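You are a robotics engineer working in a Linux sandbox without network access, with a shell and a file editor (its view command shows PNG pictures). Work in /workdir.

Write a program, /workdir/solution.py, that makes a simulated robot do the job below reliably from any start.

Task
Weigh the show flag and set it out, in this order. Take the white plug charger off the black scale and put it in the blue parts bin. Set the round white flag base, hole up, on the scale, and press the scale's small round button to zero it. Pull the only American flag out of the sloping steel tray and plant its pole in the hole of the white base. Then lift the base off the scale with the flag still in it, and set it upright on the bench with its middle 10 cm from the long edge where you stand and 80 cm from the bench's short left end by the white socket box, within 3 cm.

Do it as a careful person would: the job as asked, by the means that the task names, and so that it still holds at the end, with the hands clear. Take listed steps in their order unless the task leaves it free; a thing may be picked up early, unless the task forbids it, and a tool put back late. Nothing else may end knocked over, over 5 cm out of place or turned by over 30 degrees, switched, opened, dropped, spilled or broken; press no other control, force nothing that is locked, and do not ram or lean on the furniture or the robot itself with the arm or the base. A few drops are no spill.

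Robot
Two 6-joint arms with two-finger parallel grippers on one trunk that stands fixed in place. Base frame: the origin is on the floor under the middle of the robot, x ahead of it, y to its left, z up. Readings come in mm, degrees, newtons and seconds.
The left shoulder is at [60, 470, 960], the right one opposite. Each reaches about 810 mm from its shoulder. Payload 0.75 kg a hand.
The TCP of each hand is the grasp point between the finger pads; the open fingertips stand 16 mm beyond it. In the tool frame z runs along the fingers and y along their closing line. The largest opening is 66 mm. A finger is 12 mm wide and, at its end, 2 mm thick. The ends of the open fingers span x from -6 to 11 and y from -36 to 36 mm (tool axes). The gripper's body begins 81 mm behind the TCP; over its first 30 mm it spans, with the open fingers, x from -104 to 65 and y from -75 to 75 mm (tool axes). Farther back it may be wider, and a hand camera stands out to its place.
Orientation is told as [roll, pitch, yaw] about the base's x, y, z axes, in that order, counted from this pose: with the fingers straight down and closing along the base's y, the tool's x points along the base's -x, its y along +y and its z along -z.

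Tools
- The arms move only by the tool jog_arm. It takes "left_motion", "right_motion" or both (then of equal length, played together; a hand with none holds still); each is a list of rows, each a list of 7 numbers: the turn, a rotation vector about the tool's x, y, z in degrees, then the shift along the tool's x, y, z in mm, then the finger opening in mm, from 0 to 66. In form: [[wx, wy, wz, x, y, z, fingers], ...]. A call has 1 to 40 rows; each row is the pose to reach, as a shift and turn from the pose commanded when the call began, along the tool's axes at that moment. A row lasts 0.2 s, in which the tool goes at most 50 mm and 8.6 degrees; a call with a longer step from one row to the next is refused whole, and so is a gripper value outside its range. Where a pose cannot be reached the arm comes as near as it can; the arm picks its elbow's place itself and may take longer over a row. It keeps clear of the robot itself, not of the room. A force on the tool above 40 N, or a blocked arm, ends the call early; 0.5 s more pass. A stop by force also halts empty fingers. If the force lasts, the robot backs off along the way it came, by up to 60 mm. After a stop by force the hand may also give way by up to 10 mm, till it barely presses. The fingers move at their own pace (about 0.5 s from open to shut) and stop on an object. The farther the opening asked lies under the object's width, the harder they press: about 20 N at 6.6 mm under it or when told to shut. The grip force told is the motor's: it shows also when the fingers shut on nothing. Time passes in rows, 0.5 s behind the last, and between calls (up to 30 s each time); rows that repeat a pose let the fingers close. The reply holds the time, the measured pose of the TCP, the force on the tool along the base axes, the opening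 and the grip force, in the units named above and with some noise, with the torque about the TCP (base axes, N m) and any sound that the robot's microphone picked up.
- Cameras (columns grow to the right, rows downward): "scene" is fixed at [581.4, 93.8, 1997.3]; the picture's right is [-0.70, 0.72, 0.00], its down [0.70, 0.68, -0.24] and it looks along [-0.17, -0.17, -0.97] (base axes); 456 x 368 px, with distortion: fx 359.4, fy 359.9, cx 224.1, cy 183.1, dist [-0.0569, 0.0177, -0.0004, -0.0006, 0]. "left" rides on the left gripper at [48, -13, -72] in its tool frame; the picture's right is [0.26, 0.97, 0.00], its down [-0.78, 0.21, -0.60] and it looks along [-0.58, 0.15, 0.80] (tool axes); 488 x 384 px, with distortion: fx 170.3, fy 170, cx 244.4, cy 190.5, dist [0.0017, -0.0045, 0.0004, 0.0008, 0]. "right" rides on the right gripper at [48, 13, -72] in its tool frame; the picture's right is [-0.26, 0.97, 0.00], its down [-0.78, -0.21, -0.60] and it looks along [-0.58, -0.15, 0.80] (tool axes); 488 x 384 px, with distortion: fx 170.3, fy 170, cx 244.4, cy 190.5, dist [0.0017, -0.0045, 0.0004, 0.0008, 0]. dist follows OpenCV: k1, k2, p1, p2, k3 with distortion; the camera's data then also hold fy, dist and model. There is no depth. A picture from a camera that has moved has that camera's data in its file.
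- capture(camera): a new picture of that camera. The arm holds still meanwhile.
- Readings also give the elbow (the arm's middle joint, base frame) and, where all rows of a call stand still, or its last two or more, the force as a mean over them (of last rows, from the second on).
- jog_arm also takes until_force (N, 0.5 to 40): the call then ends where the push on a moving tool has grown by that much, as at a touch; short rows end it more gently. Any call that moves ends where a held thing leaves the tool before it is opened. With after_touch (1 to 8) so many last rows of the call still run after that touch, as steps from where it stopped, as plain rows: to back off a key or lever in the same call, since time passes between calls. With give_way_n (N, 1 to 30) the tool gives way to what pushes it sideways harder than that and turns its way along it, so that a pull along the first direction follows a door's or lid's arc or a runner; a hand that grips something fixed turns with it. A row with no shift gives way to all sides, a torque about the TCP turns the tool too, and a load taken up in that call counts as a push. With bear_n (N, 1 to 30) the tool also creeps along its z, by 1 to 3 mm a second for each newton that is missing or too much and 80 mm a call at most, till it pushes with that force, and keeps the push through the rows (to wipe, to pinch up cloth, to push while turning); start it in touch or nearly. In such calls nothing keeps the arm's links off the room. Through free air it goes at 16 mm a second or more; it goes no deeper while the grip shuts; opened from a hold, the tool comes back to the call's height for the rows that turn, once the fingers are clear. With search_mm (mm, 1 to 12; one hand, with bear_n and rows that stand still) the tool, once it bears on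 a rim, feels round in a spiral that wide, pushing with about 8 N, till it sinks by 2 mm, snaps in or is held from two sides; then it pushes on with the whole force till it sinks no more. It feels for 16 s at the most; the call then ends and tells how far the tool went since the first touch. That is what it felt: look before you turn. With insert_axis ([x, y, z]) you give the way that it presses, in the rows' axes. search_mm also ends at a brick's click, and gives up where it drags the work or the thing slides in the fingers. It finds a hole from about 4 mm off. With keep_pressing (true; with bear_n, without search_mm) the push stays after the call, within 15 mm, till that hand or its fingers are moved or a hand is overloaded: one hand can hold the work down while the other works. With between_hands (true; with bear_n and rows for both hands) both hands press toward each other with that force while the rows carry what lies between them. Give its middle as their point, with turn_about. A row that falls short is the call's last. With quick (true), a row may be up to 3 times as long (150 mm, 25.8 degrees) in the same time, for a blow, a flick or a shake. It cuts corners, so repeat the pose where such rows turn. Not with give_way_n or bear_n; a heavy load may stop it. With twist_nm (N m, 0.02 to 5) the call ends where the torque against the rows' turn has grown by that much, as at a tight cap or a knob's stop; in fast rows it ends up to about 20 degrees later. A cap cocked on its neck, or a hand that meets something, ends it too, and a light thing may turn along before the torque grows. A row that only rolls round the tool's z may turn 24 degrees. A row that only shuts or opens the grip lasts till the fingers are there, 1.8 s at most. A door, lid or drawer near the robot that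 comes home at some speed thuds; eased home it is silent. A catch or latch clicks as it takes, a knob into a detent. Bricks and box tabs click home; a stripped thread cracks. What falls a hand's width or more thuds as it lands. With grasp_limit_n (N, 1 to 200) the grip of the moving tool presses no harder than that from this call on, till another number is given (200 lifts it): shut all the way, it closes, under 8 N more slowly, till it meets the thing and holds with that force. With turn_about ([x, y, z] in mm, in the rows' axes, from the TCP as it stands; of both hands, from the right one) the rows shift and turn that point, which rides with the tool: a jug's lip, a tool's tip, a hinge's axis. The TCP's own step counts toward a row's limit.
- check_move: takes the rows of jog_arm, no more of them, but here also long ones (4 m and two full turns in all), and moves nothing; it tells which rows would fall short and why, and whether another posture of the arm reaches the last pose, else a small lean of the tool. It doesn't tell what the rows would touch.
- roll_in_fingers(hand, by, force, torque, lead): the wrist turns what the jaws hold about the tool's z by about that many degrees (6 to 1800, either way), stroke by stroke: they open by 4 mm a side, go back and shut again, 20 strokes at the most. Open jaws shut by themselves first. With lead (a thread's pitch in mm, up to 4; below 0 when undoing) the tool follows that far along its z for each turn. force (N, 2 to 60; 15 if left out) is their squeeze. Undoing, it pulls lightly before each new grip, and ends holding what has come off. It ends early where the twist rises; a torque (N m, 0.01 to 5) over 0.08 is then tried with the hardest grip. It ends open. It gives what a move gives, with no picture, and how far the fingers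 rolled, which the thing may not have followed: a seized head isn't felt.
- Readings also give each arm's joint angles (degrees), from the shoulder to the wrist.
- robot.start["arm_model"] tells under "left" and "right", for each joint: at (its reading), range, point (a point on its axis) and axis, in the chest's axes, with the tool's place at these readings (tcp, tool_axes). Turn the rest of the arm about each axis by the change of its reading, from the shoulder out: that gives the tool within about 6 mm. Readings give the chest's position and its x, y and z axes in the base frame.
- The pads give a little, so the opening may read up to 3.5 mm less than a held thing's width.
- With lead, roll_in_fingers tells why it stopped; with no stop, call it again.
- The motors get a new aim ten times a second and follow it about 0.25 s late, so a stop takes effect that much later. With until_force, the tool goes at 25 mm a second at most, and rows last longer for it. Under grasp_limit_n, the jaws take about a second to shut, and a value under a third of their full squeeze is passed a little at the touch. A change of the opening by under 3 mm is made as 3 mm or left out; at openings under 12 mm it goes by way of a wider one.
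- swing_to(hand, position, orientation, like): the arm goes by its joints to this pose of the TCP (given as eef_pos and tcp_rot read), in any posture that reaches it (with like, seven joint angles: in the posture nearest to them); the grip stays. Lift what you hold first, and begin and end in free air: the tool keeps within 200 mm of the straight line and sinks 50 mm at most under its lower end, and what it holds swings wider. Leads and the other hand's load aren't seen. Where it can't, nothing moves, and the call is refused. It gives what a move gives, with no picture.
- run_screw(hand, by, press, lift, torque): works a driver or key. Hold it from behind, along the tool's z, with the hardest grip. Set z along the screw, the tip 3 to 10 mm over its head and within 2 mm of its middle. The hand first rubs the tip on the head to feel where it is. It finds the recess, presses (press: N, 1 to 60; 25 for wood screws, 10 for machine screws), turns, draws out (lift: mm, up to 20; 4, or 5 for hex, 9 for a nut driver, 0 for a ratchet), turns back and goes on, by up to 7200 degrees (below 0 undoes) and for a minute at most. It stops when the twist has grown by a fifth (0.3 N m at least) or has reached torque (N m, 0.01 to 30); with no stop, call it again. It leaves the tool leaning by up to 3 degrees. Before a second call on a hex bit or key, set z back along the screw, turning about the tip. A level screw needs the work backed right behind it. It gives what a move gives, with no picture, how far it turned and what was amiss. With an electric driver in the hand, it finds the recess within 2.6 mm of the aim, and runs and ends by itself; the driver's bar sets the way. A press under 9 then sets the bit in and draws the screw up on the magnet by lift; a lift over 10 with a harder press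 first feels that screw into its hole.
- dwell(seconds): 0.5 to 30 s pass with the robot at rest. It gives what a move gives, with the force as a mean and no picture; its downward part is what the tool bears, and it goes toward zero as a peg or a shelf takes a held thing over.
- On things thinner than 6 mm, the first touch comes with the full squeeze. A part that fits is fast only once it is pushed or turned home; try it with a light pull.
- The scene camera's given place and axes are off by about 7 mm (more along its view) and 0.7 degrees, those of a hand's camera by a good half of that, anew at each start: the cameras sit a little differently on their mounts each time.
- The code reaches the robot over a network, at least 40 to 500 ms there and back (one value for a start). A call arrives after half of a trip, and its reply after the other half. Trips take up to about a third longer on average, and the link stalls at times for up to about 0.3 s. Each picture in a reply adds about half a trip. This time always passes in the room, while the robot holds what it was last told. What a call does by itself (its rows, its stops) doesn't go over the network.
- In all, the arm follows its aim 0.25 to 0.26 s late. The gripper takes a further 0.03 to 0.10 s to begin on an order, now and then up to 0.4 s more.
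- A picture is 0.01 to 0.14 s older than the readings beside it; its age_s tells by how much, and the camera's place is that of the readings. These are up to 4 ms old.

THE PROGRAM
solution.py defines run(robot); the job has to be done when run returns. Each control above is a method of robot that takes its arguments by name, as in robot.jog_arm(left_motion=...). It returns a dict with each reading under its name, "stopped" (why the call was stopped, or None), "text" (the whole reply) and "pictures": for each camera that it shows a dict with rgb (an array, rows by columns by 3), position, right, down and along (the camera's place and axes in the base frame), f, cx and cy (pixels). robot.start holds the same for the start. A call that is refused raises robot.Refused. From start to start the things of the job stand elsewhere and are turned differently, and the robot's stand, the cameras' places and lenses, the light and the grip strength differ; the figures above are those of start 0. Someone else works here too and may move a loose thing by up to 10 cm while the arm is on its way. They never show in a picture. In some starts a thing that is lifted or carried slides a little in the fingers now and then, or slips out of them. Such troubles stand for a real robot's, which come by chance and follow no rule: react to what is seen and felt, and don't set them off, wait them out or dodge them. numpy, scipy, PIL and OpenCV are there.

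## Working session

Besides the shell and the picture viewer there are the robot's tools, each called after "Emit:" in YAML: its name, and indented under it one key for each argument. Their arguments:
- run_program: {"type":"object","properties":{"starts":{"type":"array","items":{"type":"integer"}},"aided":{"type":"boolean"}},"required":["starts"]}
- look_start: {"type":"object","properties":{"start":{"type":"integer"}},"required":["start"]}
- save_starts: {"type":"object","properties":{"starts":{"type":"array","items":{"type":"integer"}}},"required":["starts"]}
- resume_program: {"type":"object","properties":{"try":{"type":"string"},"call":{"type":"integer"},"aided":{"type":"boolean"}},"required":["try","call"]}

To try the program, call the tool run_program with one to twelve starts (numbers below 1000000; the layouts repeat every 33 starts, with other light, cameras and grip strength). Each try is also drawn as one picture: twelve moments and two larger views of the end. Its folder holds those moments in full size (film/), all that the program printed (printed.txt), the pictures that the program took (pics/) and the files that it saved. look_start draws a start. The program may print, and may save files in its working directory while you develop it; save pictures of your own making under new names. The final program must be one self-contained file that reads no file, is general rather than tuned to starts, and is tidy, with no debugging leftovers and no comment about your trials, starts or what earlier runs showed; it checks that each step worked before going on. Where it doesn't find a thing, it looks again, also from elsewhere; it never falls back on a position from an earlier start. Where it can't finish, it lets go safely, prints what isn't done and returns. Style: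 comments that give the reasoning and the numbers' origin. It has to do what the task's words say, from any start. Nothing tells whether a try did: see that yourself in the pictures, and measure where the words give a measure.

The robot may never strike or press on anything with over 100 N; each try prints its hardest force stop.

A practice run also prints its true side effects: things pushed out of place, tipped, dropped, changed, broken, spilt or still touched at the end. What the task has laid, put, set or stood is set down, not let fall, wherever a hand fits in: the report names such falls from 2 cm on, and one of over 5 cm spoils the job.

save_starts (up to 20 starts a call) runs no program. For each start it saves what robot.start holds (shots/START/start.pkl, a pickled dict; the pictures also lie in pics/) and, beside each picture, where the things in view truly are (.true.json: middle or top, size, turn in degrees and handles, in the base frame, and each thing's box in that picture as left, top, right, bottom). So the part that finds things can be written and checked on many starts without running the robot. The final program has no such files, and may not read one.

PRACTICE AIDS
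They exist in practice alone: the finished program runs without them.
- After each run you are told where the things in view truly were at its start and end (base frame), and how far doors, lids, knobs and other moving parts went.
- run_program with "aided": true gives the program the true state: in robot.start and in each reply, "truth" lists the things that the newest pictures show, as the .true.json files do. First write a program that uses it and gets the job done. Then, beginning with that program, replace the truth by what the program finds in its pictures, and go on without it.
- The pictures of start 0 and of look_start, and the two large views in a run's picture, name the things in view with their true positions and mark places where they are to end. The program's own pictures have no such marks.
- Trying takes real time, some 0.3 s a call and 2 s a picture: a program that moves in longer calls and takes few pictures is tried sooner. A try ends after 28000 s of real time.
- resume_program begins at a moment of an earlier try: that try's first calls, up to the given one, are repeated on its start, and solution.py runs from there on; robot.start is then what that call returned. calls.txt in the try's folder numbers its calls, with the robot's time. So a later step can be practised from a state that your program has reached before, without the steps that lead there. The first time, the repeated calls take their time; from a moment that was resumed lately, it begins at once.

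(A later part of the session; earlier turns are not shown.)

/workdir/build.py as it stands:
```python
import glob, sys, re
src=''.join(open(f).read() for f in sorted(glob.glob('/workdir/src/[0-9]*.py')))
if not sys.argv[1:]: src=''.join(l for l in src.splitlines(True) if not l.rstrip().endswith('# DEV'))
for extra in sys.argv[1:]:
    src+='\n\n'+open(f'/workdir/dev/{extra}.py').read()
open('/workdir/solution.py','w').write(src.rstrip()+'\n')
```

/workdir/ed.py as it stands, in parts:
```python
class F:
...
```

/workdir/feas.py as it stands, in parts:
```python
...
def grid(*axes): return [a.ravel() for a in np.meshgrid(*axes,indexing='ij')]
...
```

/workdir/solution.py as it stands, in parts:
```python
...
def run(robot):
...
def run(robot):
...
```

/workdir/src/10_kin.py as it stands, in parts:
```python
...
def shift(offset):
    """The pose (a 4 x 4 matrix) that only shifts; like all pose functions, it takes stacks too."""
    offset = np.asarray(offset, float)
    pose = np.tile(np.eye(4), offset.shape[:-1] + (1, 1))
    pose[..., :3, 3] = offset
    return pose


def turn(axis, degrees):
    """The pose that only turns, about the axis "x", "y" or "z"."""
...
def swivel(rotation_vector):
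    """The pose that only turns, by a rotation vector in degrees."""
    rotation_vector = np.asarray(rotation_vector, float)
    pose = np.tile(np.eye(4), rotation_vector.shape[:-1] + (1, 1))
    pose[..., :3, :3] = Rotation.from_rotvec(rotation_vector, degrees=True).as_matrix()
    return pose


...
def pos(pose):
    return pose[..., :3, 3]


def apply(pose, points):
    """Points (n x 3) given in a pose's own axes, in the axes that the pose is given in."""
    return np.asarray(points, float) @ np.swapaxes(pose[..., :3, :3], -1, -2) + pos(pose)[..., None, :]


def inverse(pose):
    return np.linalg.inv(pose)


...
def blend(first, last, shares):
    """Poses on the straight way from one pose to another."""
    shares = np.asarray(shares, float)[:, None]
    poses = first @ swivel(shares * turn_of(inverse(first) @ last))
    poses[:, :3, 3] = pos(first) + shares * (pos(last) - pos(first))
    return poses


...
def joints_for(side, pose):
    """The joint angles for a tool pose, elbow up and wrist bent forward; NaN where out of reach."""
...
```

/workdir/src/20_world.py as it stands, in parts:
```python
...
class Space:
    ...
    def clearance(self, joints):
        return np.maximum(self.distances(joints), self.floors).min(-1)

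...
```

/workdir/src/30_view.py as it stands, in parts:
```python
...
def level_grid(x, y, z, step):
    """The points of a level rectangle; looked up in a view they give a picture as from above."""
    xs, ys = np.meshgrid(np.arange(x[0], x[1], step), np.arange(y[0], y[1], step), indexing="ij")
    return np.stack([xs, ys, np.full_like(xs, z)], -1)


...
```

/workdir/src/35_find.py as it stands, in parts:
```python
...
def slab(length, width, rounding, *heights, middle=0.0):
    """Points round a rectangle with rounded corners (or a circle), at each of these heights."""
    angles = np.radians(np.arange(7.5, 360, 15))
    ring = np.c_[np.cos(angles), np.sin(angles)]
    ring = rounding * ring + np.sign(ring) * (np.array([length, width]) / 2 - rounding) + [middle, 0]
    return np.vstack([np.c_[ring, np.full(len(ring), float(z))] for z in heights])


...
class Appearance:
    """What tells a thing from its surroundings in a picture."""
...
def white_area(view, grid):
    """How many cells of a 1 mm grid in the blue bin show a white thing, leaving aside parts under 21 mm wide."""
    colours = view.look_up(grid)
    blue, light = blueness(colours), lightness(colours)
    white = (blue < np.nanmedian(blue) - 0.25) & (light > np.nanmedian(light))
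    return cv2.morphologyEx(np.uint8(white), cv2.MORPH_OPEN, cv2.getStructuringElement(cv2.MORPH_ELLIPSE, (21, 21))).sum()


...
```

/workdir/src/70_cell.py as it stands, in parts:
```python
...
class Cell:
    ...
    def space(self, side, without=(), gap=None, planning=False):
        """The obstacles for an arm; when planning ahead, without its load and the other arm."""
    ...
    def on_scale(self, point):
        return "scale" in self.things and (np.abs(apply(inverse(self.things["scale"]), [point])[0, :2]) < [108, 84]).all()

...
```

```bash
cd /workdir && cp -r src bak/src_049 && awk 'length>120 && !/# DEV$/ {print FILENAME": "FNR": "length": "$0}' src/* ; python - <<'E'
import ast,re,subprocess
subprocess.run(['python','build.py'])
s=open('solution.py').read(); t=ast.parse(s)
names=[]
for n in ast.walk(t):
    if isinstance(n,(ast.FunctionDef,ast.ClassDef)): names.append(n.name)
for n in t.body:
    if isinstance(n,ast.Assign):
        for x in ast.walk(n.targets[0]):
            if isinstance(x,ast.Name): names.append(x.id)
    if isinstance(n,(ast.Import,ast.ImportFrom)): names+= [a.asname or a.name for a in n.names]
for n in names:
    if len(re.findall(r'\b'+re.escape(n)+r'\b',s))<2: print('unused',n)
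# unused locals / args
for f in ast.walk(t):
    if isinstance(f,ast.FunctionDef):
        st={x.id for x in ast.walk(f) if isinstance(x,ast.Name) and isinstance(x.ctx,ast.Store)}|{a.arg for a in f.args.args}
        ld={x.id for x in ast.walk(f) if isinstance(x,ast.Name) and isinstance(x.ctx,ast.Load)}
        u=st-ld-{'_','self'}
        if u: print(f.name,u)
at={x.attr for x in ast.walk(t) if isinstance(x,ast.Attribute) and isinstance(x.ctx,ast.Store)}
al={x.attr for x in ast.walk(t) if isinstance(x,ast.Attribute) and isinstance(x.ctx,ast.Load)}
print(at-al)
print(len(s.splitlines()))
E
grep -n "print(" solution.py
```

```text
src/20_world.py: 260: 126:         return joints_for(space.side, shift(states[:, :3]) @ turn("z", states[:, 3]) @ swivel(states[:, 4:] * lean) @ heading)
src/30_view.py: 147: 122:     a, b = np.unravel_index(np.argmax(sum(maximum_filter(side, reach + 1) for side in (near, far, left, right))), i.shape)
src/30_view.py: 149: 121:     for scores, places, best in (((near + far)[:, b], grid[i[:, b], 0, 0], a), ((left + right)[a], grid[0, j[a], 1], b)):
src/35_find.py: 18: 121:     parts: list         # convex parts, the whole first: their points, and +1 if they are higher in tone, 0 if either way
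src/35_find.py: 31: 121:     "bin": Appearance(blueness, [(np.vstack([slab(140, 90, 2, 0), slab(146, 98, 6, 64)]), 1)], 64, np.arange(0, 180, 3)),
src/35_find.py: 173: 122:     return cv2.morphologyEx(np.uint8(white), cv2.MORPH_OPEN, cv2.getStructuringElement(cv2.MORPH_ELLIPSE, (21, 21))).sum()
src/70_cell.py: 191: 122:         return "scale" in self.things and (np.abs(apply(inverse(self.things["scale"]), [point])[0, :2]) < [108, 84]).all()
src/70_cell.py: 199: 124:             name == "scale" and self.on_scale(pos(place)) or name == "base" and np.linalg.norm(pos(place) - pos(old)) < 15)]
src/80_move.py: 203: 123:                 room = [self.space(side).clearance(joints_for(side, blend(arm.pose, way, [0, .3, .6, 1]))) for way in ways]
src/90_job.py: 150: 121:         """The goal and spots round it, for when something is in the way; with any heading that leaves the cloth free."""
set()
2197
2121:        print("The scale's button clicked, but its display could not be read as zero.")
2181:                print(f"Setback: {setback}.")
2197:    print("Not done: " + "; ".join(words for _, words in steps) + "." if steps else "The job is done.")
```

```bash
cd /workdir && python - <<'E'
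from ed import F
with F('10_kin.py') as r:
    r('import itertools\n','''"""Weighs the show flag and sets it out.

The steps (class Job) are: charger from the scale into the bin, base onto the scale, zero the scale,
flag from the tray into the base, base with the flag to its place on the bench.

The fingertips and the hands' cameras lie degrees off their readings, while the pole has about 1 mm
of play in the base's hole. So the program first calibrates both arms and all three cameras from
overlapping pictures of the bench, and does its own kinematics with the corrected joint angles.
Things are found by fitting their outlines to edges in the pictures, and are looked at again just
before each touch, since someone may have moved them. Each step ends with a check; what goes wrong
raises a Setback, after which the step begins again from what is then seen and felt.
"""

import itertools
''')
with F('20_world.py') as r:
    r('''        return joints_for(space.side, shift(states[:, :3]) @ turn("z", states[:, 3]) @ swivel(states[:, 4:] * lean) @ heading)
''','''        poses = shift(states[:, :3]) @ turn("z", states[:, 3]) @ swivel(states[:, 4:] * lean) @ heading
        return joints_for(space.side, poses)
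''')
with F('30_view.py') as r:
    r('''    a, b = np.unravel_index(np.argmax(sum(maximum_filter(side, reach + 1) for side in (near, far, left, right))), i.shape)
''','''    total = sum(maximum_filter(side, reach + 1) for side in (near, far, left, right))
    a, b = np.unravel_index(np.argmax(total), total.shape)
''')
    r('''    for scores, places, best in (((near + far)[:, b], grid[i[:, b], 0, 0], a), ((left + right)[a], grid[0, j[a], 1], b)):
''','''    for scores, places, best in (((near + far)[:, b], grid[i[:, b], 0, 0], a),
                                 ((left + right)[a], grid[0, j[a], 1], b)):
''')
with F('35_find.py') as r:
    r('''    parts: list         # convex parts, the whole first: their points, and +1 if they are higher in tone, 0 if either way
''','''    parts: list         # convex parts, the whole first: their points, and 1 if higher in tone, 0 if either way
''')
    r('''    "bin": Appearance(blueness, [(np.vstack([slab(140, 90, 2, 0), slab(146, 98, 6, 64)]), 1)], 64, np.arange(0, 180, 3)),
''','''    "bin": Appearance(blueness, [(np.vstack([slab(140, 90, 2, 0), slab(146, 98, 6, 64)]), 1)],
                      64, np.arange(0, 180, 3)),
''')
    r('''    return cv2.morphologyEx(np.uint8(white), cv2.MORPH_OPEN, cv2.getStructuringElement(cv2.MORPH_ELLIPSE, (21, 21))).sum()
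''','''    disc = cv2.getStructuringElement(cv2.MORPH_ELLIPSE, (21, 21))
    return cv2.morphologyEx(np.uint8(white), cv2.MORPH_OPEN, disc).sum()
''')
with F('70_cell.py') as r:
    r('''        return "scale" in self.things and (np.abs(apply(inverse(self.things["scale"]), [point])[0, :2]) < [108, 84]).all()
''','''        scale = self.things.get("scale")
        return scale is not None and (np.abs(apply(inverse(scale), [point])[0, :2]) < [108, 84]).all()
''')
    r('''            name == "scale" and self.on_scale(pos(place)) or name == "base" and np.linalg.norm(pos(place) - pos(old)) < 15)]
''','''            name == "scale" and self.on_scale(pos(place))
            or name == "base" and np.linalg.norm(pos(place) - pos(old)) < 15)]
''')
with F('80_move.py') as r:
    r('''                room = [self.space(side).clearance(joints_for(side, blend(arm.pose, way, [0, .3, .6, 1]))) for way in ways]
''','''                room = [self.space(side).clearance(joints_for(side, blend(arm.pose, way, [0, .3, .6, 1])))
                        for way in ways]
''')
with F('90_job.py') as r:
    r('''        """The goal and spots round it, for when something is in the way; with any heading that leaves the cloth free."""
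''','''        """The goal, and spots round it in case something is in the way; any heading that leaves the cloth free."""
''')
    r('''        area = white_area(view, apply(place, level_grid((-62, 62), (-42, 42), 25, 1)))
        print('white', area)  # DEV
        return area > 700       # its narrow side is 42 x 24 mm
''','''        inside = apply(place, level_grid((-62, 62), (-42, 42), 25, 1))
        print('white', white_area(view, inside))  # DEV
        return white_area(view, inside) > 700       # its narrow side is 42 x 24 mm
''')
E
python build.py && python -c "import solution" && awk 'length>120' solution.py; grep -c DEV solution.py; grep -nE "open\(|pickle|truth|import " solution.py; tail -30 solution.py
```

```text
0
14:import itertools
15:from dataclasses import dataclass, replace
17:import cv2
18:import numpy as np
19:from scipy.ndimage import maximum_filter
20:from scipy.optimize import least_squares
21:from scipy.spatial.distance import cdist
22:from scipy.spatial.transform import Rotation
        if self.bench is not None:
            for side in SIDES:
                self.park(side)

    def persist(self, step, tries=6):
        """Does a step, beginning it again after each setback; tells whether it was done in the end."""
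        for self.setbacks in range(tries):
            try:
                if self.setbacks:
                    self.recover()
                step()
                return True
            except (Setback, ValueError) as setback:        # the latter from a fit with too little to go by
                print(f"Setback: {setback}.")
        return False


def run(robot):
    job = Job(robot)
    steps = [(job.survey, "finding the things"),
             (job.charger_to_bin, "putting the charger into the bin"),
             (job.base_to_scale, "setting the base on the scale"),
             (job.zero_scale, "zeroing the scale"),
             (job.plant_flag, "planting the flag in the base"),
             (job.set_out, "setting the base with the flag at its place on the bench")]
    while steps and job.persist(steps[0][0]):
        steps.pop(0)
    if not job.persist(job.clear_hands):
        steps.append((job.clear_hands, "letting go and taking the hands clear"))
    print("Not done: " + "; ".join(words for _, words in steps) + "." if steps else "The job is done.")
```

Emit:
run_program:
  starts: [1000,1001,1002,1003,1004,1005,1006,1007,1008,1009,1010]
  aided: false

```text
start 1000: the program ran to its end; ended at 532 s after 230 calls; force stops 0; side effects: spray tipped; spray on the floor; spray was pushed out of place; spray was dropped, not set down; picture: runs/050_start1000/film.png
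truly, at the start (base frame, mm): plug charger middle [581.0, 120.0, 820.0], turned 90.0 degrees; parts bin middle [493.0, 292.0, 822.0], turned -85.0 degrees; flag desk stand middle [605.0, -131.0, 806.0], turned -21.0 degrees; kitchen scale pan top [609.0, 100.0, 808.0], turned -90.0 degrees; kitchen scale tare button middle [505.0, 45.0, 809.0], slid to -0.0 (shut 0.0, open 2.0); small american flag middle [539.0, -380.0, 1082.0], turned -57.0 degrees; white stand's hole top [605.0, -131.0, 797.0], turned -21.0 degrees; demo bench top [710.0, 60.0, 790.0], turned 90.0 degrees; flag cloth middle [500.0, -428.0, 1110.0], its own corners [[541.0, -386.0, 1093.0], [463.0, -461.0, 1035.0], [428.0, -397.0, 1094.0], [540.0, -410.0, 1191.0]], 41% lying open; degreaser spray middle [410.0, 650.0, 925.0], turned -70.0 degrees; sponge bowl middle [410.0, 475.0, 815.0], turned 90.0 degrees; bolt middle [492.0, 307.0, 803.0], turned 5.0 degrees
truly, at the end (base frame, mm): plug charger middle [492.0, 295.0, 817.0], turned 89.0 degrees; parts bin middle [493.0, 292.0, 822.0], turned -85.0 degrees; flag desk stand middle [427.0, -58.0, 806.0], turned -11.0 degrees; kitchen scale pan top [609.0, 100.0, 808.0], turned -90.0 degrees; kitchen scale tare button middle [505.0, 45.0, 809.0], slid to -0.0 (shut 0.0, open 2.0); small american flag middle [431.0, -63.0, 937.0], turned 79.0 degrees; white stand's hole top [427.0, -58.0, 797.0], turned -11.0 degrees; demo bench top [710.0, 60.0, 790.0], turned 90.0 degrees; sponge bowl middle [410.0, 475.0, 815.0], turned 90.0 degrees
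truly, parts that move: kitchen scale tare button slides from 0 (shut) to 2 (open) mm: -0 at the start, -0 to 2 on the way, -0 at the end; degreaser spray trigger turns from 0 (shut) to 20 (open) degrees: -0 at the start, -0 to -0 on the way, -0 at the end; turntable plate turns from 0 (shut) to 360 (open) degrees: 0.3 at the start, 0.3 to 0.3 on the way, 0.3 at the end
The job is done.

start 1001: the program ran to its end; ended at 411 s after 198 calls; force stops 0; side effects: none; picture: runs/050_start1001/film.png
truly, at the start (base frame, mm): plug charger middle [464.0, -230.0, 820.0], turned 90.0 degrees; parts bin middle [388.0, -75.0, 822.0], turned -98.0 degrees; flag desk stand middle [454.0, -398.0, 806.0], turned -24.0 degrees; kitchen scale pan top [492.0, -250.0, 808.0], turned -90.0 degrees; kitchen scale tare button middle [388.0, -305.0, 809.0], slid to -0.0 (shut 0.0, open 2.0); small american flag middle [490.0, -730.0, 1082.0], turned -57.0 degrees; white stand's hole top [454.0, -398.0, 797.0], turned -24.0 degrees; demo bench top [660.0, -290.0, 790.0], turned 90.0 degrees; degreaser spray trigger middle [347.0, 335.0, 1015.0], turned to -0.0 degrees (shut 0.0, open 20.0); degreaser spray middle [360.0, 300.0, 925.0], turned -70.0 degrees; lid middle [350.0, 620.0, 818.0], turned 100.0 degrees; flag cloth middle [674.0, 309.0, 968.0], its own corners [[715.0, 323.0, 949.0], [640.0, 285.0, 889.0], [633.0, 373.0, 940.0], [711.0, 321.0, 1050.0]], 37% lying open
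truly, at the end (base frame, mm): plug charger middle [391.0, -70.0, 815.0], turned 88.0 degrees; parts bin middle [388.0, -75.0, 822.0], turned -98.0 degrees; flag desk stand middle [390.0, -409.0, 806.0], turned -59.0 degrees; kitchen scale pan top [492.0, -250.0, 808.0], turned -90.0 degrees; kitchen scale tare button middle [388.0, -305.0, 809.0], slid to -0.0 (shut 0.0, open 2.0); small american flag middle [388.0, -415.0, 937.0], turned 7.0 degrees; white stand's hole top [390.0, -409.0, 797.0], turned -59.0 degrees; demo bench top [660.0, -290.0, 790.0], turned 90.0 degrees; flag cloth middle [396.0, -463.0, 969.0], its own corners [[392.0, -415.0, 949.0], [412.0, -512.0, 896.0], [330.0, -492.0, 938.0], [391.0, -421.0, 1051.0]], 47% lying open
truly, parts that move: kitchen scale tare button slides from 0 (shut) to 2 (open) mm: -0 at the start, -0 to 2 on the way, -0 at the end; degreaser spray trigger turns from 0 (shut) to 20 (open) degrees: -0 at the start, -0 to -0 on the way, -0 at the end; turntable plate turns from 0 (shut) to 360 (open) degrees: 0.4 at the start, 0.4 to 0.4 on the way, 0.4 at the end
Setback: the base has been moved.
The job is done.

start 1002: the program ran to its end; ended at 420 s after 206 calls; force stops 0; side effects: none; picture: runs/050_start1002/film.png
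truly, at the start (base frame, mm): plug charger middle [528.0, 20.0, 820.0], turned 90.0 degrees; parts bin middle [393.0, 200.0, 822.0], turned 88.0 degrees; flag desk stand middle [624.0, -183.0, 806.0], turned 114.0 degrees; kitchen scale pan top [556.0, 0.0, 808.0], turned -90.0 degrees; kitchen scale tare button middle [452.0, -55.0, 809.0], slid to -0.0 (shut 0.0, open 2.0); small american flag middle [539.0, -480.0, 1082.0], turned -57.0 degrees; white stand's hole top [624.0, -183.0, 797.0], turned 114.0 degrees; demo bench top [710.0, -40.0, 790.0], turned 90.0 degrees; degreaser spray middle [410.0, 550.0, 925.0], turned -70.0 degrees; sponge bowl middle [410.0, 375.0, 815.0], turned 90.0 degrees; flag cloth middle [500.0, -528.0, 1110.0], its own corners [[541.0, -486.0, 1093.0], [463.0, -561.0, 1035.0], [428.0, -497.0, 1094.0], [540.0, -510.0, 1191.0]], 41% lying open; display turntable plug middle [605.0, 579.0, 880.0], turned 0.0 degrees; washer middle [369.0, 223.0, 795.0], turned 178.0 degrees
truly, at the end (base frame, mm): plug charger middle [392.0, 211.0, 809.0], turned 98.0 degrees; parts bin middle [393.0, 200.0, 822.0], turned 88.0 degrees; flag desk stand middle [429.0, -152.0, 806.0], turned 74.0 degrees; kitchen scale pan top [556.0, 0.0, 808.0], turned -90.0 degrees; kitchen scale tare button middle [452.0, -55.0, 809.0], slid to -0.0 (shut 0.0, open 2.0); small american flag middle [428.0, -156.0, 937.0], turned 6.0 degrees; white stand's hole top [429.0, -152.0, 797.0], turned 74.0 degrees; demo bench top [710.0, -40.0, 790.0], turned 90.0 degrees; flag cloth middle [436.0, -204.0, 970.0], its own corners [[432.0, -156.0, 949.0], [452.0, -253.0, 897.0], [370.0, -233.0, 939.0], [431.0, -160.0, 1051.0]], 48% lying open
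truly, parts that move: kitchen scale tare button slides from 0 (shut) to 2 (open) mm: -0 at the start, -0 to 1 on the way, -0 at the end; degreaser spray trigger turns from 0 (shut) to 20 (open) degrees: -0 at the start, -0 to -0 on the way, -0 at the end; turntable plate turns from 0 (shut) to 360 (open) degrees: 0.3 at the start, 0.3 to 0.3 on the way, 0.3 at the end
The job is done.

start 1003: the program ran to its end; ended at 464 s after 188 calls; force stops 0; side effects: none; picture: runs/050_start1003/film.png
truly, at the start (base frame, mm): plug charger middle [430.0, -161.0, 820.0], turned 90.0 degrees; parts bin middle [380.0, -31.0, 822.0], turned -90.0 degrees; flag desk stand middle [570.0, -356.0, 806.0], turned 73.0 degrees; kitchen scale pan top [458.0, -181.0, 808.0], turned -90.0 degrees; kitchen scale tare button middle [354.0, -236.0, 809.0], slid to -0.0 (shut 0.0, open 2.0); small american flag middle [489.0, -730.0, 1082.0], turned -57.0 degrees; white stand's hole top [570.0, -356.0, 797.0], turned 73.0 degrees; demo bench top [660.0, -290.0, 790.0], turned 90.0 degrees; degreaser spray trigger middle [347.0, 334.0, 1015.0], turned to -0.0 degrees (shut 0.0, open 20.0); degreaser spray middle [360.0, 300.0, 925.0], turned -70.0 degrees; lid middle [350.0, 620.0, 818.0], turned 100.0 degrees; display turntable plug middle [555.0, 329.0, 880.0], turned 0.0 degrees; flag cloth middle [674.0, 308.0, 968.0], its own corners [[715.0, 323.0, 949.0], [640.0, 285.0, 889.0], [633.0, 373.0, 940.0], [712.0, 320.0, 1050.0]], 37% lying open
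truly, at the end (base frame, mm): plug charger middle [389.0, -26.0, 815.0], turned 95.0 degrees; parts bin middle [380.0, -31.0, 822.0], turned -90.0 degrees; flag desk stand middle [387.0, -404.0, 806.0], turned 40.0 degrees; kitchen scale pan top [458.0, -181.0, 808.0], turned -90.0 degrees; kitchen scale tare button middle [354.0, -236.0, 809.0], slid to -0.0 (shut 0.0, open 2.0); small american flag middle [394.0, -405.0, 937.0], turned 9.0 degrees; white stand's hole top [387.0, -404.0, 797.0], turned 40.0 degrees; demo bench top [660.0, -290.0, 790.0], turned 90.0 degrees; flag cloth middle [407.0, -451.0, 971.0], its own corners [[398.0, -404.0, 949.0], [424.0, -503.0, 899.0], [343.0, -488.0, 945.0], [403.0, -406.0, 1050.0]], 48% lying open; degreaser spray middle [360.0, 300.0, 925.0], turned -70.0 degrees; lid middle [350.0, 620.0, 818.0], turned 100.0 degrees
truly, parts that move: kitchen scale tare button slides from 0 (shut) to 2 (open) mm: -0 at the start, -0 to 1.9 on the way, -0 at the end; degreaser spray trigger turns from 0 (shut) to 20 (open) degrees: -0 at the start, -0 to -0 on the way, -0 at the end; turntable plate turns from 0 (shut) to 360 (open) degrees: 0.3 at the start, 0.3 to 0.3 on the way, 0.3 at the end
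The job is done.

start 1004: the program ran to its end; ended at 407 s after 196 calls; force stops 0; side effects: none; picture: runs/050_start1004/film.png
truly, at the start (base frame, mm): plug charger middle [480.0, 1.0, 820.0], turned 90.0 degrees; parts bin middle [430.0, 131.0, 822.0], turned -90.0 degrees; flag desk stand middle [579.0, -160.0, 806.0], turned -178.0 degrees; kitchen scale pan top [508.0, -19.0, 808.0], turned -90.0 degrees; kitchen scale tare button middle [404.0, -74.0, 809.0], slid to -0.0 (shut 0.0, open 2.0); small american flag middle [540.0, -580.0, 1082.0], turned -57.0 degrees; white stand's hole top [579.0, -160.0, 797.0], turned -178.0 degrees; demo bench top [710.0, -140.0, 790.0], turned 90.0 degrees; degreaser spray trigger middle [397.0, 485.0, 1015.0], turned to -0.0 degrees (shut 0.0, open 20.0); degreaser spray middle [410.0, 450.0, 925.0], turned -70.0 degrees; flag cloth middle [500.0, -627.0, 1110.0], its own corners [[542.0, -586.0, 1093.0], [464.0, -661.0, 1035.0], [428.0, -597.0, 1094.0], [540.0, -610.0, 1191.0]], 41% lying open; display turntable plug middle [605.0, 479.0, 880.0], turned 0.0 degrees; sponge bowl middle [410.0, 275.0, 815.0], turned 90.0 degrees
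truly, at the end (base frame, mm): plug charger middle [436.0, 137.0, 815.0], turned 88.0 degrees; parts bin middle [430.0, 131.0, 822.0], turned -90.0 degrees; flag desk stand middle [437.0, -256.0, 806.0], turned 150.0 degrees; kitchen scale pan top [508.0, -19.0, 808.0], turned -90.0 degrees; kitchen scale tare button middle [404.0, -74.0, 809.0], slid to -0.0 (shut 0.0, open 2.0); small american flag middle [439.0, -262.0, 937.0], turned 6.0 degrees; white stand's hole top [437.0, -256.0, 797.0], turned 150.0 degrees; demo bench top [710.0, -140.0, 790.0], turned 90.0 degrees; flag cloth middle [447.0, -310.0, 969.0], its own corners [[443.0, -263.0, 949.0], [462.0, -359.0, 895.0], [381.0, -339.0, 938.0], [444.0, -269.0, 1050.0]], 48% lying open; degreaser spray middle [410.0, 450.0, 925.0], turned -70.0 degrees
truly, parts that move: kitchen scale tare button slides from 0 (shut) to 2 (open) mm: -0 at the start, -0 to 0.8 on the way, -0 at the end; degreaser spray trigger turns from 0 (shut) to 20 (open) degrees: -0 at the start, -0 to -0 on the way, -0 at the end; turntable plate turns from 0 (shut) to 360 (open) degrees: 0.3 at the start, 0.3 to 0.3 on the way, 0.3 at the end
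The job is done.

start 1005: the program ran to its end; ended at 425 s after 204 calls; force stops 2, the hardest at 40 N; side effects: none; picture: runs/050_start1005/film.png
truly, at the start (base frame, mm): plug charger middle [530.0, 45.0, 820.0], turned 90.0 degrees; parts bin middle [480.0, 175.0, 822.0], turned -90.0 degrees; flag desk stand middle [525.0, -262.0, 806.0], turned 14.0 degrees; kitchen scale pan top [558.0, 25.0, 808.0], turned -90.0 degrees; kitchen scale tare button middle [454.0, -30.0, 809.0], slid to -0.0 (shut 0.0, open 2.0); small american flag middle [589.0, -530.0, 1082.0], turned -57.0 degrees; white stand's hole top [525.0, -262.0, 797.0], turned 14.0 degrees; demo bench top [760.0, -90.0, 790.0], turned 90.0 degrees; degreaser spray trigger middle [447.0, 534.0, 1015.0], turned to -0.0 degrees (shut 0.0, open 20.0); degreaser spray middle [460.0, 500.0, 925.0], turned -70.0 degrees; sponge bowl middle [460.0, 325.0, 815.0], turned 90.0 degrees
truly, at the end (base frame, mm): plug charger middle [483.0, 182.0, 815.0], turned 92.0 degrees; parts bin middle [479.0, 177.0, 822.0], turned -90.0 degrees; flag desk stand middle [482.0, -203.0, 806.0], turned 60.0 degrees; kitchen scale pan top [558.0, 25.0, 808.0], turned -90.0 degrees; kitchen scale tare button middle [454.0, -30.0, 809.0], slid to -0.0 (shut 0.0, open 2.0); small american flag middle [484.0, -209.0, 937.0], turned -8.0 degrees; white stand's hole top [482.0, -203.0, 797.0], turned 60.0 degrees; demo bench top [760.0, -90.0, 790.0], turned 90.0 degrees; degreaser spray middle [460.0, 500.0, 925.0], turned -70.0 degrees; flag cloth middle [482.0, -258.0, 969.0], its own corners [[488.0, -210.0, 949.0], [484.0, -310.0, 896.0], [410.0, -272.0, 940.0], [489.0, -216.0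, 1050.0]], 48% lying open
truly, parts that move: kitchen scale tare button slides from 0 (shut) to 2 (open) mm: -0 at the start, -0 to 2 on the way, -0 at the end; degreaser spray trigger turns from 0 (shut) to 20 (open) degrees: -0 at the start, -0 to -0 on the way, -0 at the end; turntable plate turns from 0 (shut) to 360 (open) degrees: 0.3 at the start, 0.3 to 0.3 on the way, 0.3 at the end
The job is done.

start 1006: the program ran to its end; ended at 568 s after 226 calls; force stops 0; side effects: none; picture: runs/050_start1006/film.png
truly, at the start (base frame, mm): plug charger middle [576.0, 120.0, 820.0], turned 90.0 degrees; parts bin middle [535.0, 266.0, 822.0], turned 90.0 degrees; flag desk stand middle [556.0, -134.0, 806.0], turned -137.0 degrees; kitchen scale pan top [604.0, 100.0, 808.0], turned -90.0 degrees; kitchen scale tare button middle [500.0, 45.0, 809.0], slid to -0.0 (shut 0.0, open 2.0); small american flag middle [539.0, -380.0, 1082.0], turned -57.0 degrees; white stand's hole top [556.0, -134.0, 797.0], turned -137.0 degrees; demo bench top [710.0, 60.0, 790.0], turned 90.0 degrees; flag cloth middle [500.0, -428.0, 1110.0], its own corners [[541.0, -386.0, 1093.0], [463.0, -461.0, 1035.0], [428.0, -397.0, 1094.0], [540.0, -410.0, 1191.0]], 41% lying open; degreaser spray middle [410.0, 650.0, 925.0], turned -70.0 degrees; sponge bowl middle [410.0, 475.0, 815.0], turned 90.0 degrees
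truly, at the end (base frame, mm): plug charger middle [532.0, 278.0, 809.0], turned 96.0 degrees; parts bin middle [535.0, 266.0, 822.0], turned 90.0 degrees; flag desk stand middle [436.0, -59.0, 806.0], turned -98.0 degrees; kitchen scale pan top [604.0, 100.0, 808.0], turned -90.0 degrees; kitchen scale tare button middle [500.0, 45.0, 809.0], slid to -0.0 (shut 0.0, open 2.0); small american flag middle [440.0, -64.0, 937.0], turned 68.0 degrees; white stand's hole top [436.0, -59.0, 797.0], turned -98.0 degrees; demo bench top [710.0, 60.0, 790.0], turned 90.0 degrees; sponge bowl middle [410.0, 475.0, 815.0], turned 90.0 degrees
truly, parts that move: kitchen scale tare button slides from 0 (shut) to 2 (open) mm: -0 at the start, -0 to 1.1 on the way, -0 at the end; degreaser spray trigger turns from 0 (shut) to 20 (open) degrees: -0 at the start, -0 to -0 on the way, -0 at the end; turntable plate turns from 0 (shut) to 360 (open) degrees: 0.3 at the start, 0.3 to 0.3 on the way, 0.3 at the end
The job is done.

start 1007: the program ran to its end; ended at 560 s after 219 calls; force stops 0; side effects: none; picture: runs/050_start1007/film.png
truly, at the start (base frame, mm): plug charger middle [598.0, 70.0, 820.0], turned 90.0 degrees; parts bin middle [455.0, 221.0, 822.0], turned 103.0 degrees; flag desk stand middle [617.0, -126.0, 806.0], turned -108.0 degrees; kitchen scale pan top [626.0, 50.0, 808.0], turned -90.0 degrees; kitchen scale tare button middle [522.0, -5.0, 809.0], slid to -0.0 (shut 0.0, open 2.0); small american flag middle [589.0, -430.0, 1082.0], turned -57.0 degrees; white stand's hole top [617.0, -126.0, 797.0], turned -108.0 degrees; demo bench top [760.0, 10.0, 790.0], turned 90.0 degrees; degreaser spray middle [460.0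, 600.0, 925.0], turned -70.0 degrees; sponge bowl middle [460.0, 425.0, 815.0], turned 90.0 degrees; flag cloth middle [550.0, -478.0, 1110.0], its own corners [[591.0, -436.0, 1093.0], [513.0, -511.0, 1035.0], [478.0, -447.0, 1094.0], [590.0, -460.0, 1191.0]], 41% lying open; washer middle [426.0, 237.0, 795.0], turned -167.0 degrees
truly, at the end (base frame, mm): plug charger middle [450.0, 234.0, 809.0], turned 111.0 degrees; parts bin middle [455.0, 221.0, 822.0], turned 103.0 degrees; flag desk stand middle [485.0, -103.0, 806.0], turned -81.0 degrees; kitchen scale pan top [626.0, 50.0, 808.0], turned -90.0 degrees; kitchen scale tare button middle [522.0, -5.0, 809.0], slid to -0.0 (shut 0.0, open 2.0); small american flag middle [490.0, -107.0, 937.0], turned 52.0 degrees; white stand's hole top [485.0, -103.0, 797.0], turned -81.0 degrees; demo bench top [760.0, 10.0, 790.0], turned 90.0 degrees; degreaser spray middle [460.0, 600.0, 925.0], turned -70.0 degrees
truly, parts that move: kitchen scale tare button slides from 0 (shut) to 2 (open) mm: -0 at the start, -0 to 1.6 on the way, -0 at the end; degreaser spray trigger turns from 0 (shut) to 20 (open) degrees: -0 at the start, -0 to -0 on the way, -0 at the end; turntable plate turns from 0 (shut) to 360 (open) degrees: 0.3 at the start, 0.3 to 0.3 on the way, 0.3 at the end
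Setback: left arm: stopped in row 8 (left hand): the held thing left the tool; the commanded pose is now the measured one.
The job is done.

start 1008: the program ran to its end; ended at 526 s after 224 calls; force stops 0; side effects: none; picture: runs/050_start1008/film.png
truly, at the start (base frame, mm): plug charger middle [558.0, 20.0, 820.0], turned 90.0 degrees; parts bin middle [458.0, 176.0, 822.0], turned 84.0 degrees; flag desk stand middle [647.0, -202.0, 806.0], turned -117.0 degrees; kitchen scale pan top [586.0, 0.0, 808.0], turned -90.0 degrees; kitchen scale tare button middle [482.0, -55.0, 809.0], slid to -0.0 (shut 0.0, open 2.0); small american flag middle [539.0, -480.0, 1082.0], turned -57.0 degrees; white stand's hole top [647.0, -202.0, 797.0], turned -117.0 degrees; demo bench top [710.0, -40.0, 790.0], turned 90.0 degrees; degreaser spray middle [410.0, 550.0, 925.0], turned -70.0 degrees; flag cloth middle [500.0, -528.0, 1110.0], its own corners [[541.0, -486.0, 1093.0], [463.0, -561.0, 1035.0], [428.0, -497.0, 1094.0], [540.0, -510.0, 1191.0]], 41% lying open; sponge bowl middle [410.0, 375.0, 815.0], turned 90.0 degrees
truly, at the end (base frame, mm): plug charger middle [459.0, 188.0, 810.0], turned 58.0 degrees; parts bin middle [458.0, 176.0, 822.0], turned 84.0 degrees; flag desk stand middle [436.0, -153.0, 806.0], turned -127.0 degrees; kitchen scale pan top [586.0, 0.0, 808.0], turned -90.0 degrees; kitchen scale tare button middle [482.0, -55.0, 809.0], slid to -0.0 (shut 0.0, open 2.0); small american flag middle [437.0, -159.0, 937.0], turned -1.0 degrees; white stand's hole top [436.0, -153.0, 797.0], turned -127.0 degrees; demo bench top [710.0, -40.0, 790.0], turned 90.0 degrees; flag cloth middle [439.0, -208.0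, 969.0], its own corners [[441.0, -160.0, 949.0], [448.0, -259.0, 896.0], [370.0, -230.0, 940.0], [442.0, -166.0, 1050.0]], 48% lying open
truly, parts that move: kitchen scale tare button slides from 0 (shut) to 2 (open) mm: -0 at the start, -0 to 1.2 on the way, -0 at the end; degreaser spray trigger turns from 0 (shut) to 20 (open) degrees: -0 at the start, -0 to -0 on the way, -0 at the end; turntable plate turns from 0 (shut) to 360 (open) degrees: 0.3 at the start, 0.3 to 0.3 on the way, 0.3 at the end
Setback: the charger has been moved.
The job is done.

start 1009: the program ran to its end; ended at 513 s after 198 calls; force stops 0; side effects: none; picture: runs/050_start1009/film.png
truly, at the start (base frame, mm): plug charger middle [480.0, 150.0, 820.0], turned 90.0 degrees; parts bin middle [436.0, 314.0, 822.0], turned -93.0 degrees; flag desk stand middle [553.0, -33.0, 806.0], turned -142.0 degrees; kitchen scale pan top [508.0, 130.0, 808.0], turned -90.0 degrees; kitchen scale tare button middle [404.0, 75.0, 809.0], slid to -0.0 (shut 0.0, open 2.0); small american flag middle [539.0, -380.0, 1082.0], turned -57.0 degrees; white stand's hole top [553.0, -33.0, 797.0], turned -142.0 degrees; demo bench top [710.0, 60.0, 790.0], turned 90.0 degrees; degreaser spray trigger middle [397.0, 684.0, 1015.0], turned to -0.0 degrees (shut 0.0, open 20.0); degreaser spray middle [410.0, 650.0, 925.0], turned -70.0 degrees; flag cloth middle [500.0, -428.0, 1110.0], its own corners [[541.0, -386.0, 1093.0], [463.0, -461.0, 1035.0], [428.0, -397.0, 1094.0], [540.0, -410.0, 1191.0]], 41% lying open; sponge bowl middle [410.0, 475.0, 815.0], turned 90.0 degrees; bolt middle [437.0, 329.0, 803.0], turned -3.0 degrees
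truly, at the end (base frame, mm): plug charger middle [439.0, 322.0, 816.0], turned 88.0 degrees; parts bin middle [436.0, 314.0, 822.0], turned -93.0 degrees; flag desk stand middle [433.0, -55.0, 806.0], turned -101.0 degrees; kitchen scale pan top [508.0, 130.0, 808.0], turned -90.0 degrees; kitchen scale tare button middle [404.0, 75.0, 809.0], slid to -0.0 (shut 0.0, open 2.0); small american flag middle [436.0, -60.0, 937.0], turned 34.0 degrees; white stand's hole top [433.0, -55.0, 797.0], turned -101.0 degrees; demo bench top [710.0, 60.0, 790.0], turned 90.0 degrees; degreaser spray middle [410.0, 650.0, 925.0], turned -70.0 degrees; sponge bowl middle [410.0, 475.0, 815.0], turned 90.0 degrees
truly, parts that move: kitchen scale tare button slides from 0 (shut) to 2 (open) mm: -0 at the start, -0 to 2 on the way, -0 at the end; degreaser spray trigger turns from 0 (shut) to 20 (open) degrees: -0 at the start, -0 to -0 on the way, -0 at the end; turntable plate turns from 0 (shut) to 360 (open) degrees: 0.3 at the start, 0.3 to 0.3 on the way, 0.3 at the end
The job is done.

start 1010: the program ran to its end; ended at 490 s after 213 calls; force stops 0; side effects: none; picture: runs/050_start1010/film.png
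truly, at the start (base frame, mm): plug charger middle [619.0, 170.0, 820.0], turned 90.0 degrees; parts bin middle [662.0, 305.0, 822.0], turned -96.0 degrees; flag desk stand middle [549.0, -69.0, 806.0], turned -29.0 degrees; kitchen scale pan top [647.0, 150.0, 808.0], turned -90.0 degrees; kitchen scale tare button middle [543.0, 95.0, 809.0], slid to -0.0 (shut 0.0, open 2.0); small american flag middle [589.0, -330.0, 1082.0], turned -57.0 degrees; white stand's hole top [549.0, -69.0, 797.0], turned -29.0 degrees; demo bench top [760.0, 110.0, 790.0], turned 90.0 degrees; flag cloth middle [550.0, -378.0, 1110.0], its own corners [[591.0, -336.0, 1093.0], [513.0, -411.0, 1035.0], [478.0, -347.0, 1094.0], [590.0, -360.0, 1191.0]], 41% lying open; locating pin middle [574.0, -468.0, 951.0], turned 90.0 degrees; locating pin middle [574.0, -484.0, 947.0], turned 90.0 degrees; locating pin middle [574.0, -500.0, 943.0], turned 90.0 degrees; locating pin middle [574.0, -516.0, 939.0], turned 90.0 degrees; locating pin middle [607.0, -404.0, 968.0], turned 90.0 degrees; sponge bowl middle [460.0, 525.0, 815.0], turned 90.0 degrees; degreaser spray middle [460.0, 700.0, 925.0], turned -70.0 degrees
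truly, at the end (base frame, mm): plug charger middle [661.0, 296.0, 812.0], turned 162.0 degrees; parts bin middle [664.0, 309.0, 822.0], turned -97.0 degrees; flag desk stand middle [485.0, -6.0, 806.0], turned 6.0 degrees; kitchen scale pan top [647.0, 150.0, 808.0], turned -90.0 degrees; kitchen scale tare button middle [543.0, 95.0, 809.0], slid to -0.0 (shut 0.0, open 2.0); small american flag middle [490.0, -10.0, 937.0], turned 57.0 degrees; white stand's hole top [485.0, -6.0, 797.0], turned 6.0 degrees; demo bench top [760.0, 110.0, 790.0], turned 90.0 degrees
truly, parts that move: kitchen scale tare button slides from 0 (shut) to 2 (open) mm: -0 at the start, -0 to 1.5 on the way, -0 at the end; degreaser spray trigger turns from 0 (shut) to 20 (open) degrees: -0 at the start, -0 to -0 on the way, -0 at the end; turntable plate turns from 0 (shut) to 360 (open) degrees: 0.3 at the start, 0.3 to 0.3 on the way, 0.3 at the end
The job is done.
```

View /workdir/runs/050_start1000/film.png

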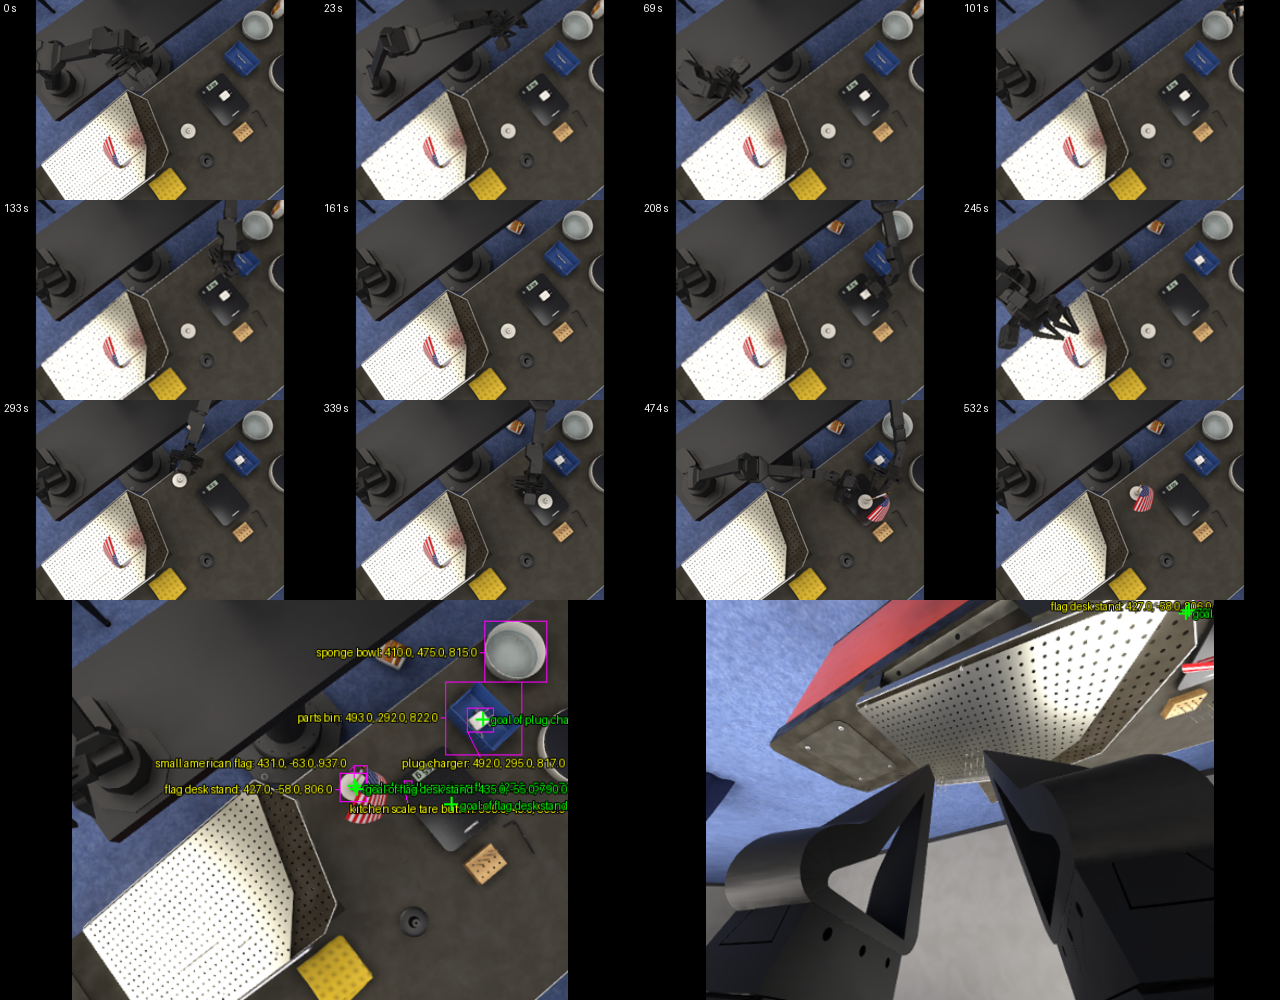

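```bash
cd /workdir && ls runs/050_start1000 runs/050_start1000/pics | head -80; head -120 runs/050_start1000/calls.txt | cut -c1-160
```

```text
runs/050_start1000:
calls.txt
film
film.png
pics
printed.txt
solution.py

runs/050_start1000/pics:
000_left.json
000_left.png
000_right.json
000_right.png
000_scene.json
000_scene.png
001_scene.json
001_scene.png
008_right.json
008_right.png
012_right.json
012_right.png
015_right.json
015_right.png
017_right.json
017_right.png
020_right.json
020_right.png
022_right.json
022_right.png
025_right.json
025_right.png
028_right.json
028_right.png
032_right.json
032_right.png
036_right.json
036_right.png
042_left.json
042_left.png
047_left.json
047_left.png
051_left.json
051_left.png
054_left.json
054_left.png
057_left.json
057_left.png
061_left.json
061_left.png
065_left.json
065_left.png
067_left.json
067_left.png
072_left.json
072_left.png
074_left.json
074_left.png
077_scene.json
077_scene.png
078_scene.json
078_scene.png
079_scene.json
079_scene.png
080_left.json
080_left.png
081_right.json
081_right.png
083_left.json
083_left.png
087_left.json
087_left.png
089_scene.json
089_scene.png
092_left.json
092_left.png
093_scene.json
093_scene.png
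103_left.json
103_left.png
104_scene.json
1 0.1 s capture
2 1.3 s swing_to
3 3.8 s jog_arm
4 4.7 s swing_to
5 9.4 s jog_arm
6 12.6 s jog_arm
7 12.8 s capture
8 16.8 s jog_arm
9 20.1 s jog_arm
10 20.2 s capture
11 22.6 s jog_arm
12 22.8 s capture
13 26.0 s jog_arm
14 26.2 s capture
15 31.2 s jog_arm
16 31.4 s capture
17 33.9 s jog_arm
18 34.1 s capture
19 37.9 s jog_arm
20 38.1 s capture
21 43.1 s jog_arm
22 43.3 s capture
23 49.7 s jog_arm
24 53.8 s jog_arm
25 54.0 s capture
26 61.2 s jog_arm
27 65.1 s jog_arm
28 65.3 s capture
29 68.5 s jog_arm
30 74.9 s jog_arm
31 79.7 s jog_arm
32 79.9 s capture
33 88.7 s jog_arm
34 94.0 s jog_arm
35 94.2 s capture
36 101.2 s jog_arm
37 104.8 s jog_arm
38 105.0 s capture
39 110.5 s jog_arm
40 110.7 s capture
41 116.6 s jog_arm
42 116.8 s capture
43 120.4 s jog_arm
44 123.7 s jog_arm
45 123.9 s capture
46 132.9 s jog_arm
47 135.4 s jog_arm
48 135.6 s capture
49 139.8 s jog_arm
50 140.0 s capture
51 148.8 s jog_arm
52 150.8 s jog_arm
53 151.0 s capture
54 156.0 s jog_arm
55 156.2 s capture
56 161.2 s jog_arm
57 161.4 s capture
58 168.0 s capture
59 168.4 s capture
60 168.7 s capture
61 169.0 s capture
62 172.6 s jog_arm
63 172.9 s capture
64 176.7 s jog_arm
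65 179.8 s jog_arm
66 180.0 s capture
67 183.2 s jog_arm
68 187.3 s capture
69 189.6 s jog_arm
70 196.2 s jog_arm
71 196.4 s capture
72 196.6 s capture
73 199.2 s jog_arm
74 201.7 s jog_arm
75 202.8 s jog_arm
76 203.9 s jog_arm
77 205.6 s jog_arm
78 208.5 s jog_arm
79 211.7 s jog_arm
80 214.9 s jog_arm
81 215.1 s capture
82 215.4 s capture
83 218.8 s jog_arm
84 220.3 s jog_arm
85 222.7 s jog_arm
86 226.8 s jog_arm
87 229.9 s jog_arm
88 230.1 s capture
89 230.4 s capture
90 240.4 s jog_arm
91 241.3 s jog_arm
92 244.9 s jog_arm
93 249.2 s jog_arm
94 252.1 s jog_arm
95 252.3 s capture
96 252.6 s capture
97 255.0 s jog_arm
98 256.9 s jog_arm
99 258.4 s jog_arm
100 260.4 s jog_arm
101 260.6 s capture
102 265.4 s jog_arm
103 266.9 s jog_arm
104 268.2 s jog_arm
105 269.3 s jog_arm
106 270.4 s jog_arm
107 271.7 s jog_arm
108 272.8 s jog_arm
109 276.1 s jog_arm
110 281.4 s jog_arm
111 284.7 s jog_arm
112 286.1 s jog_arm
113 292.7 s jog_arm
114 292.9 s capture
115 293.2 s capture
116 295.4 s jog_arm
117 297.3 s jog_arm
118 298.6 s jog_arm
119 300.7 s jog_arm
120 300.8 s capture
```

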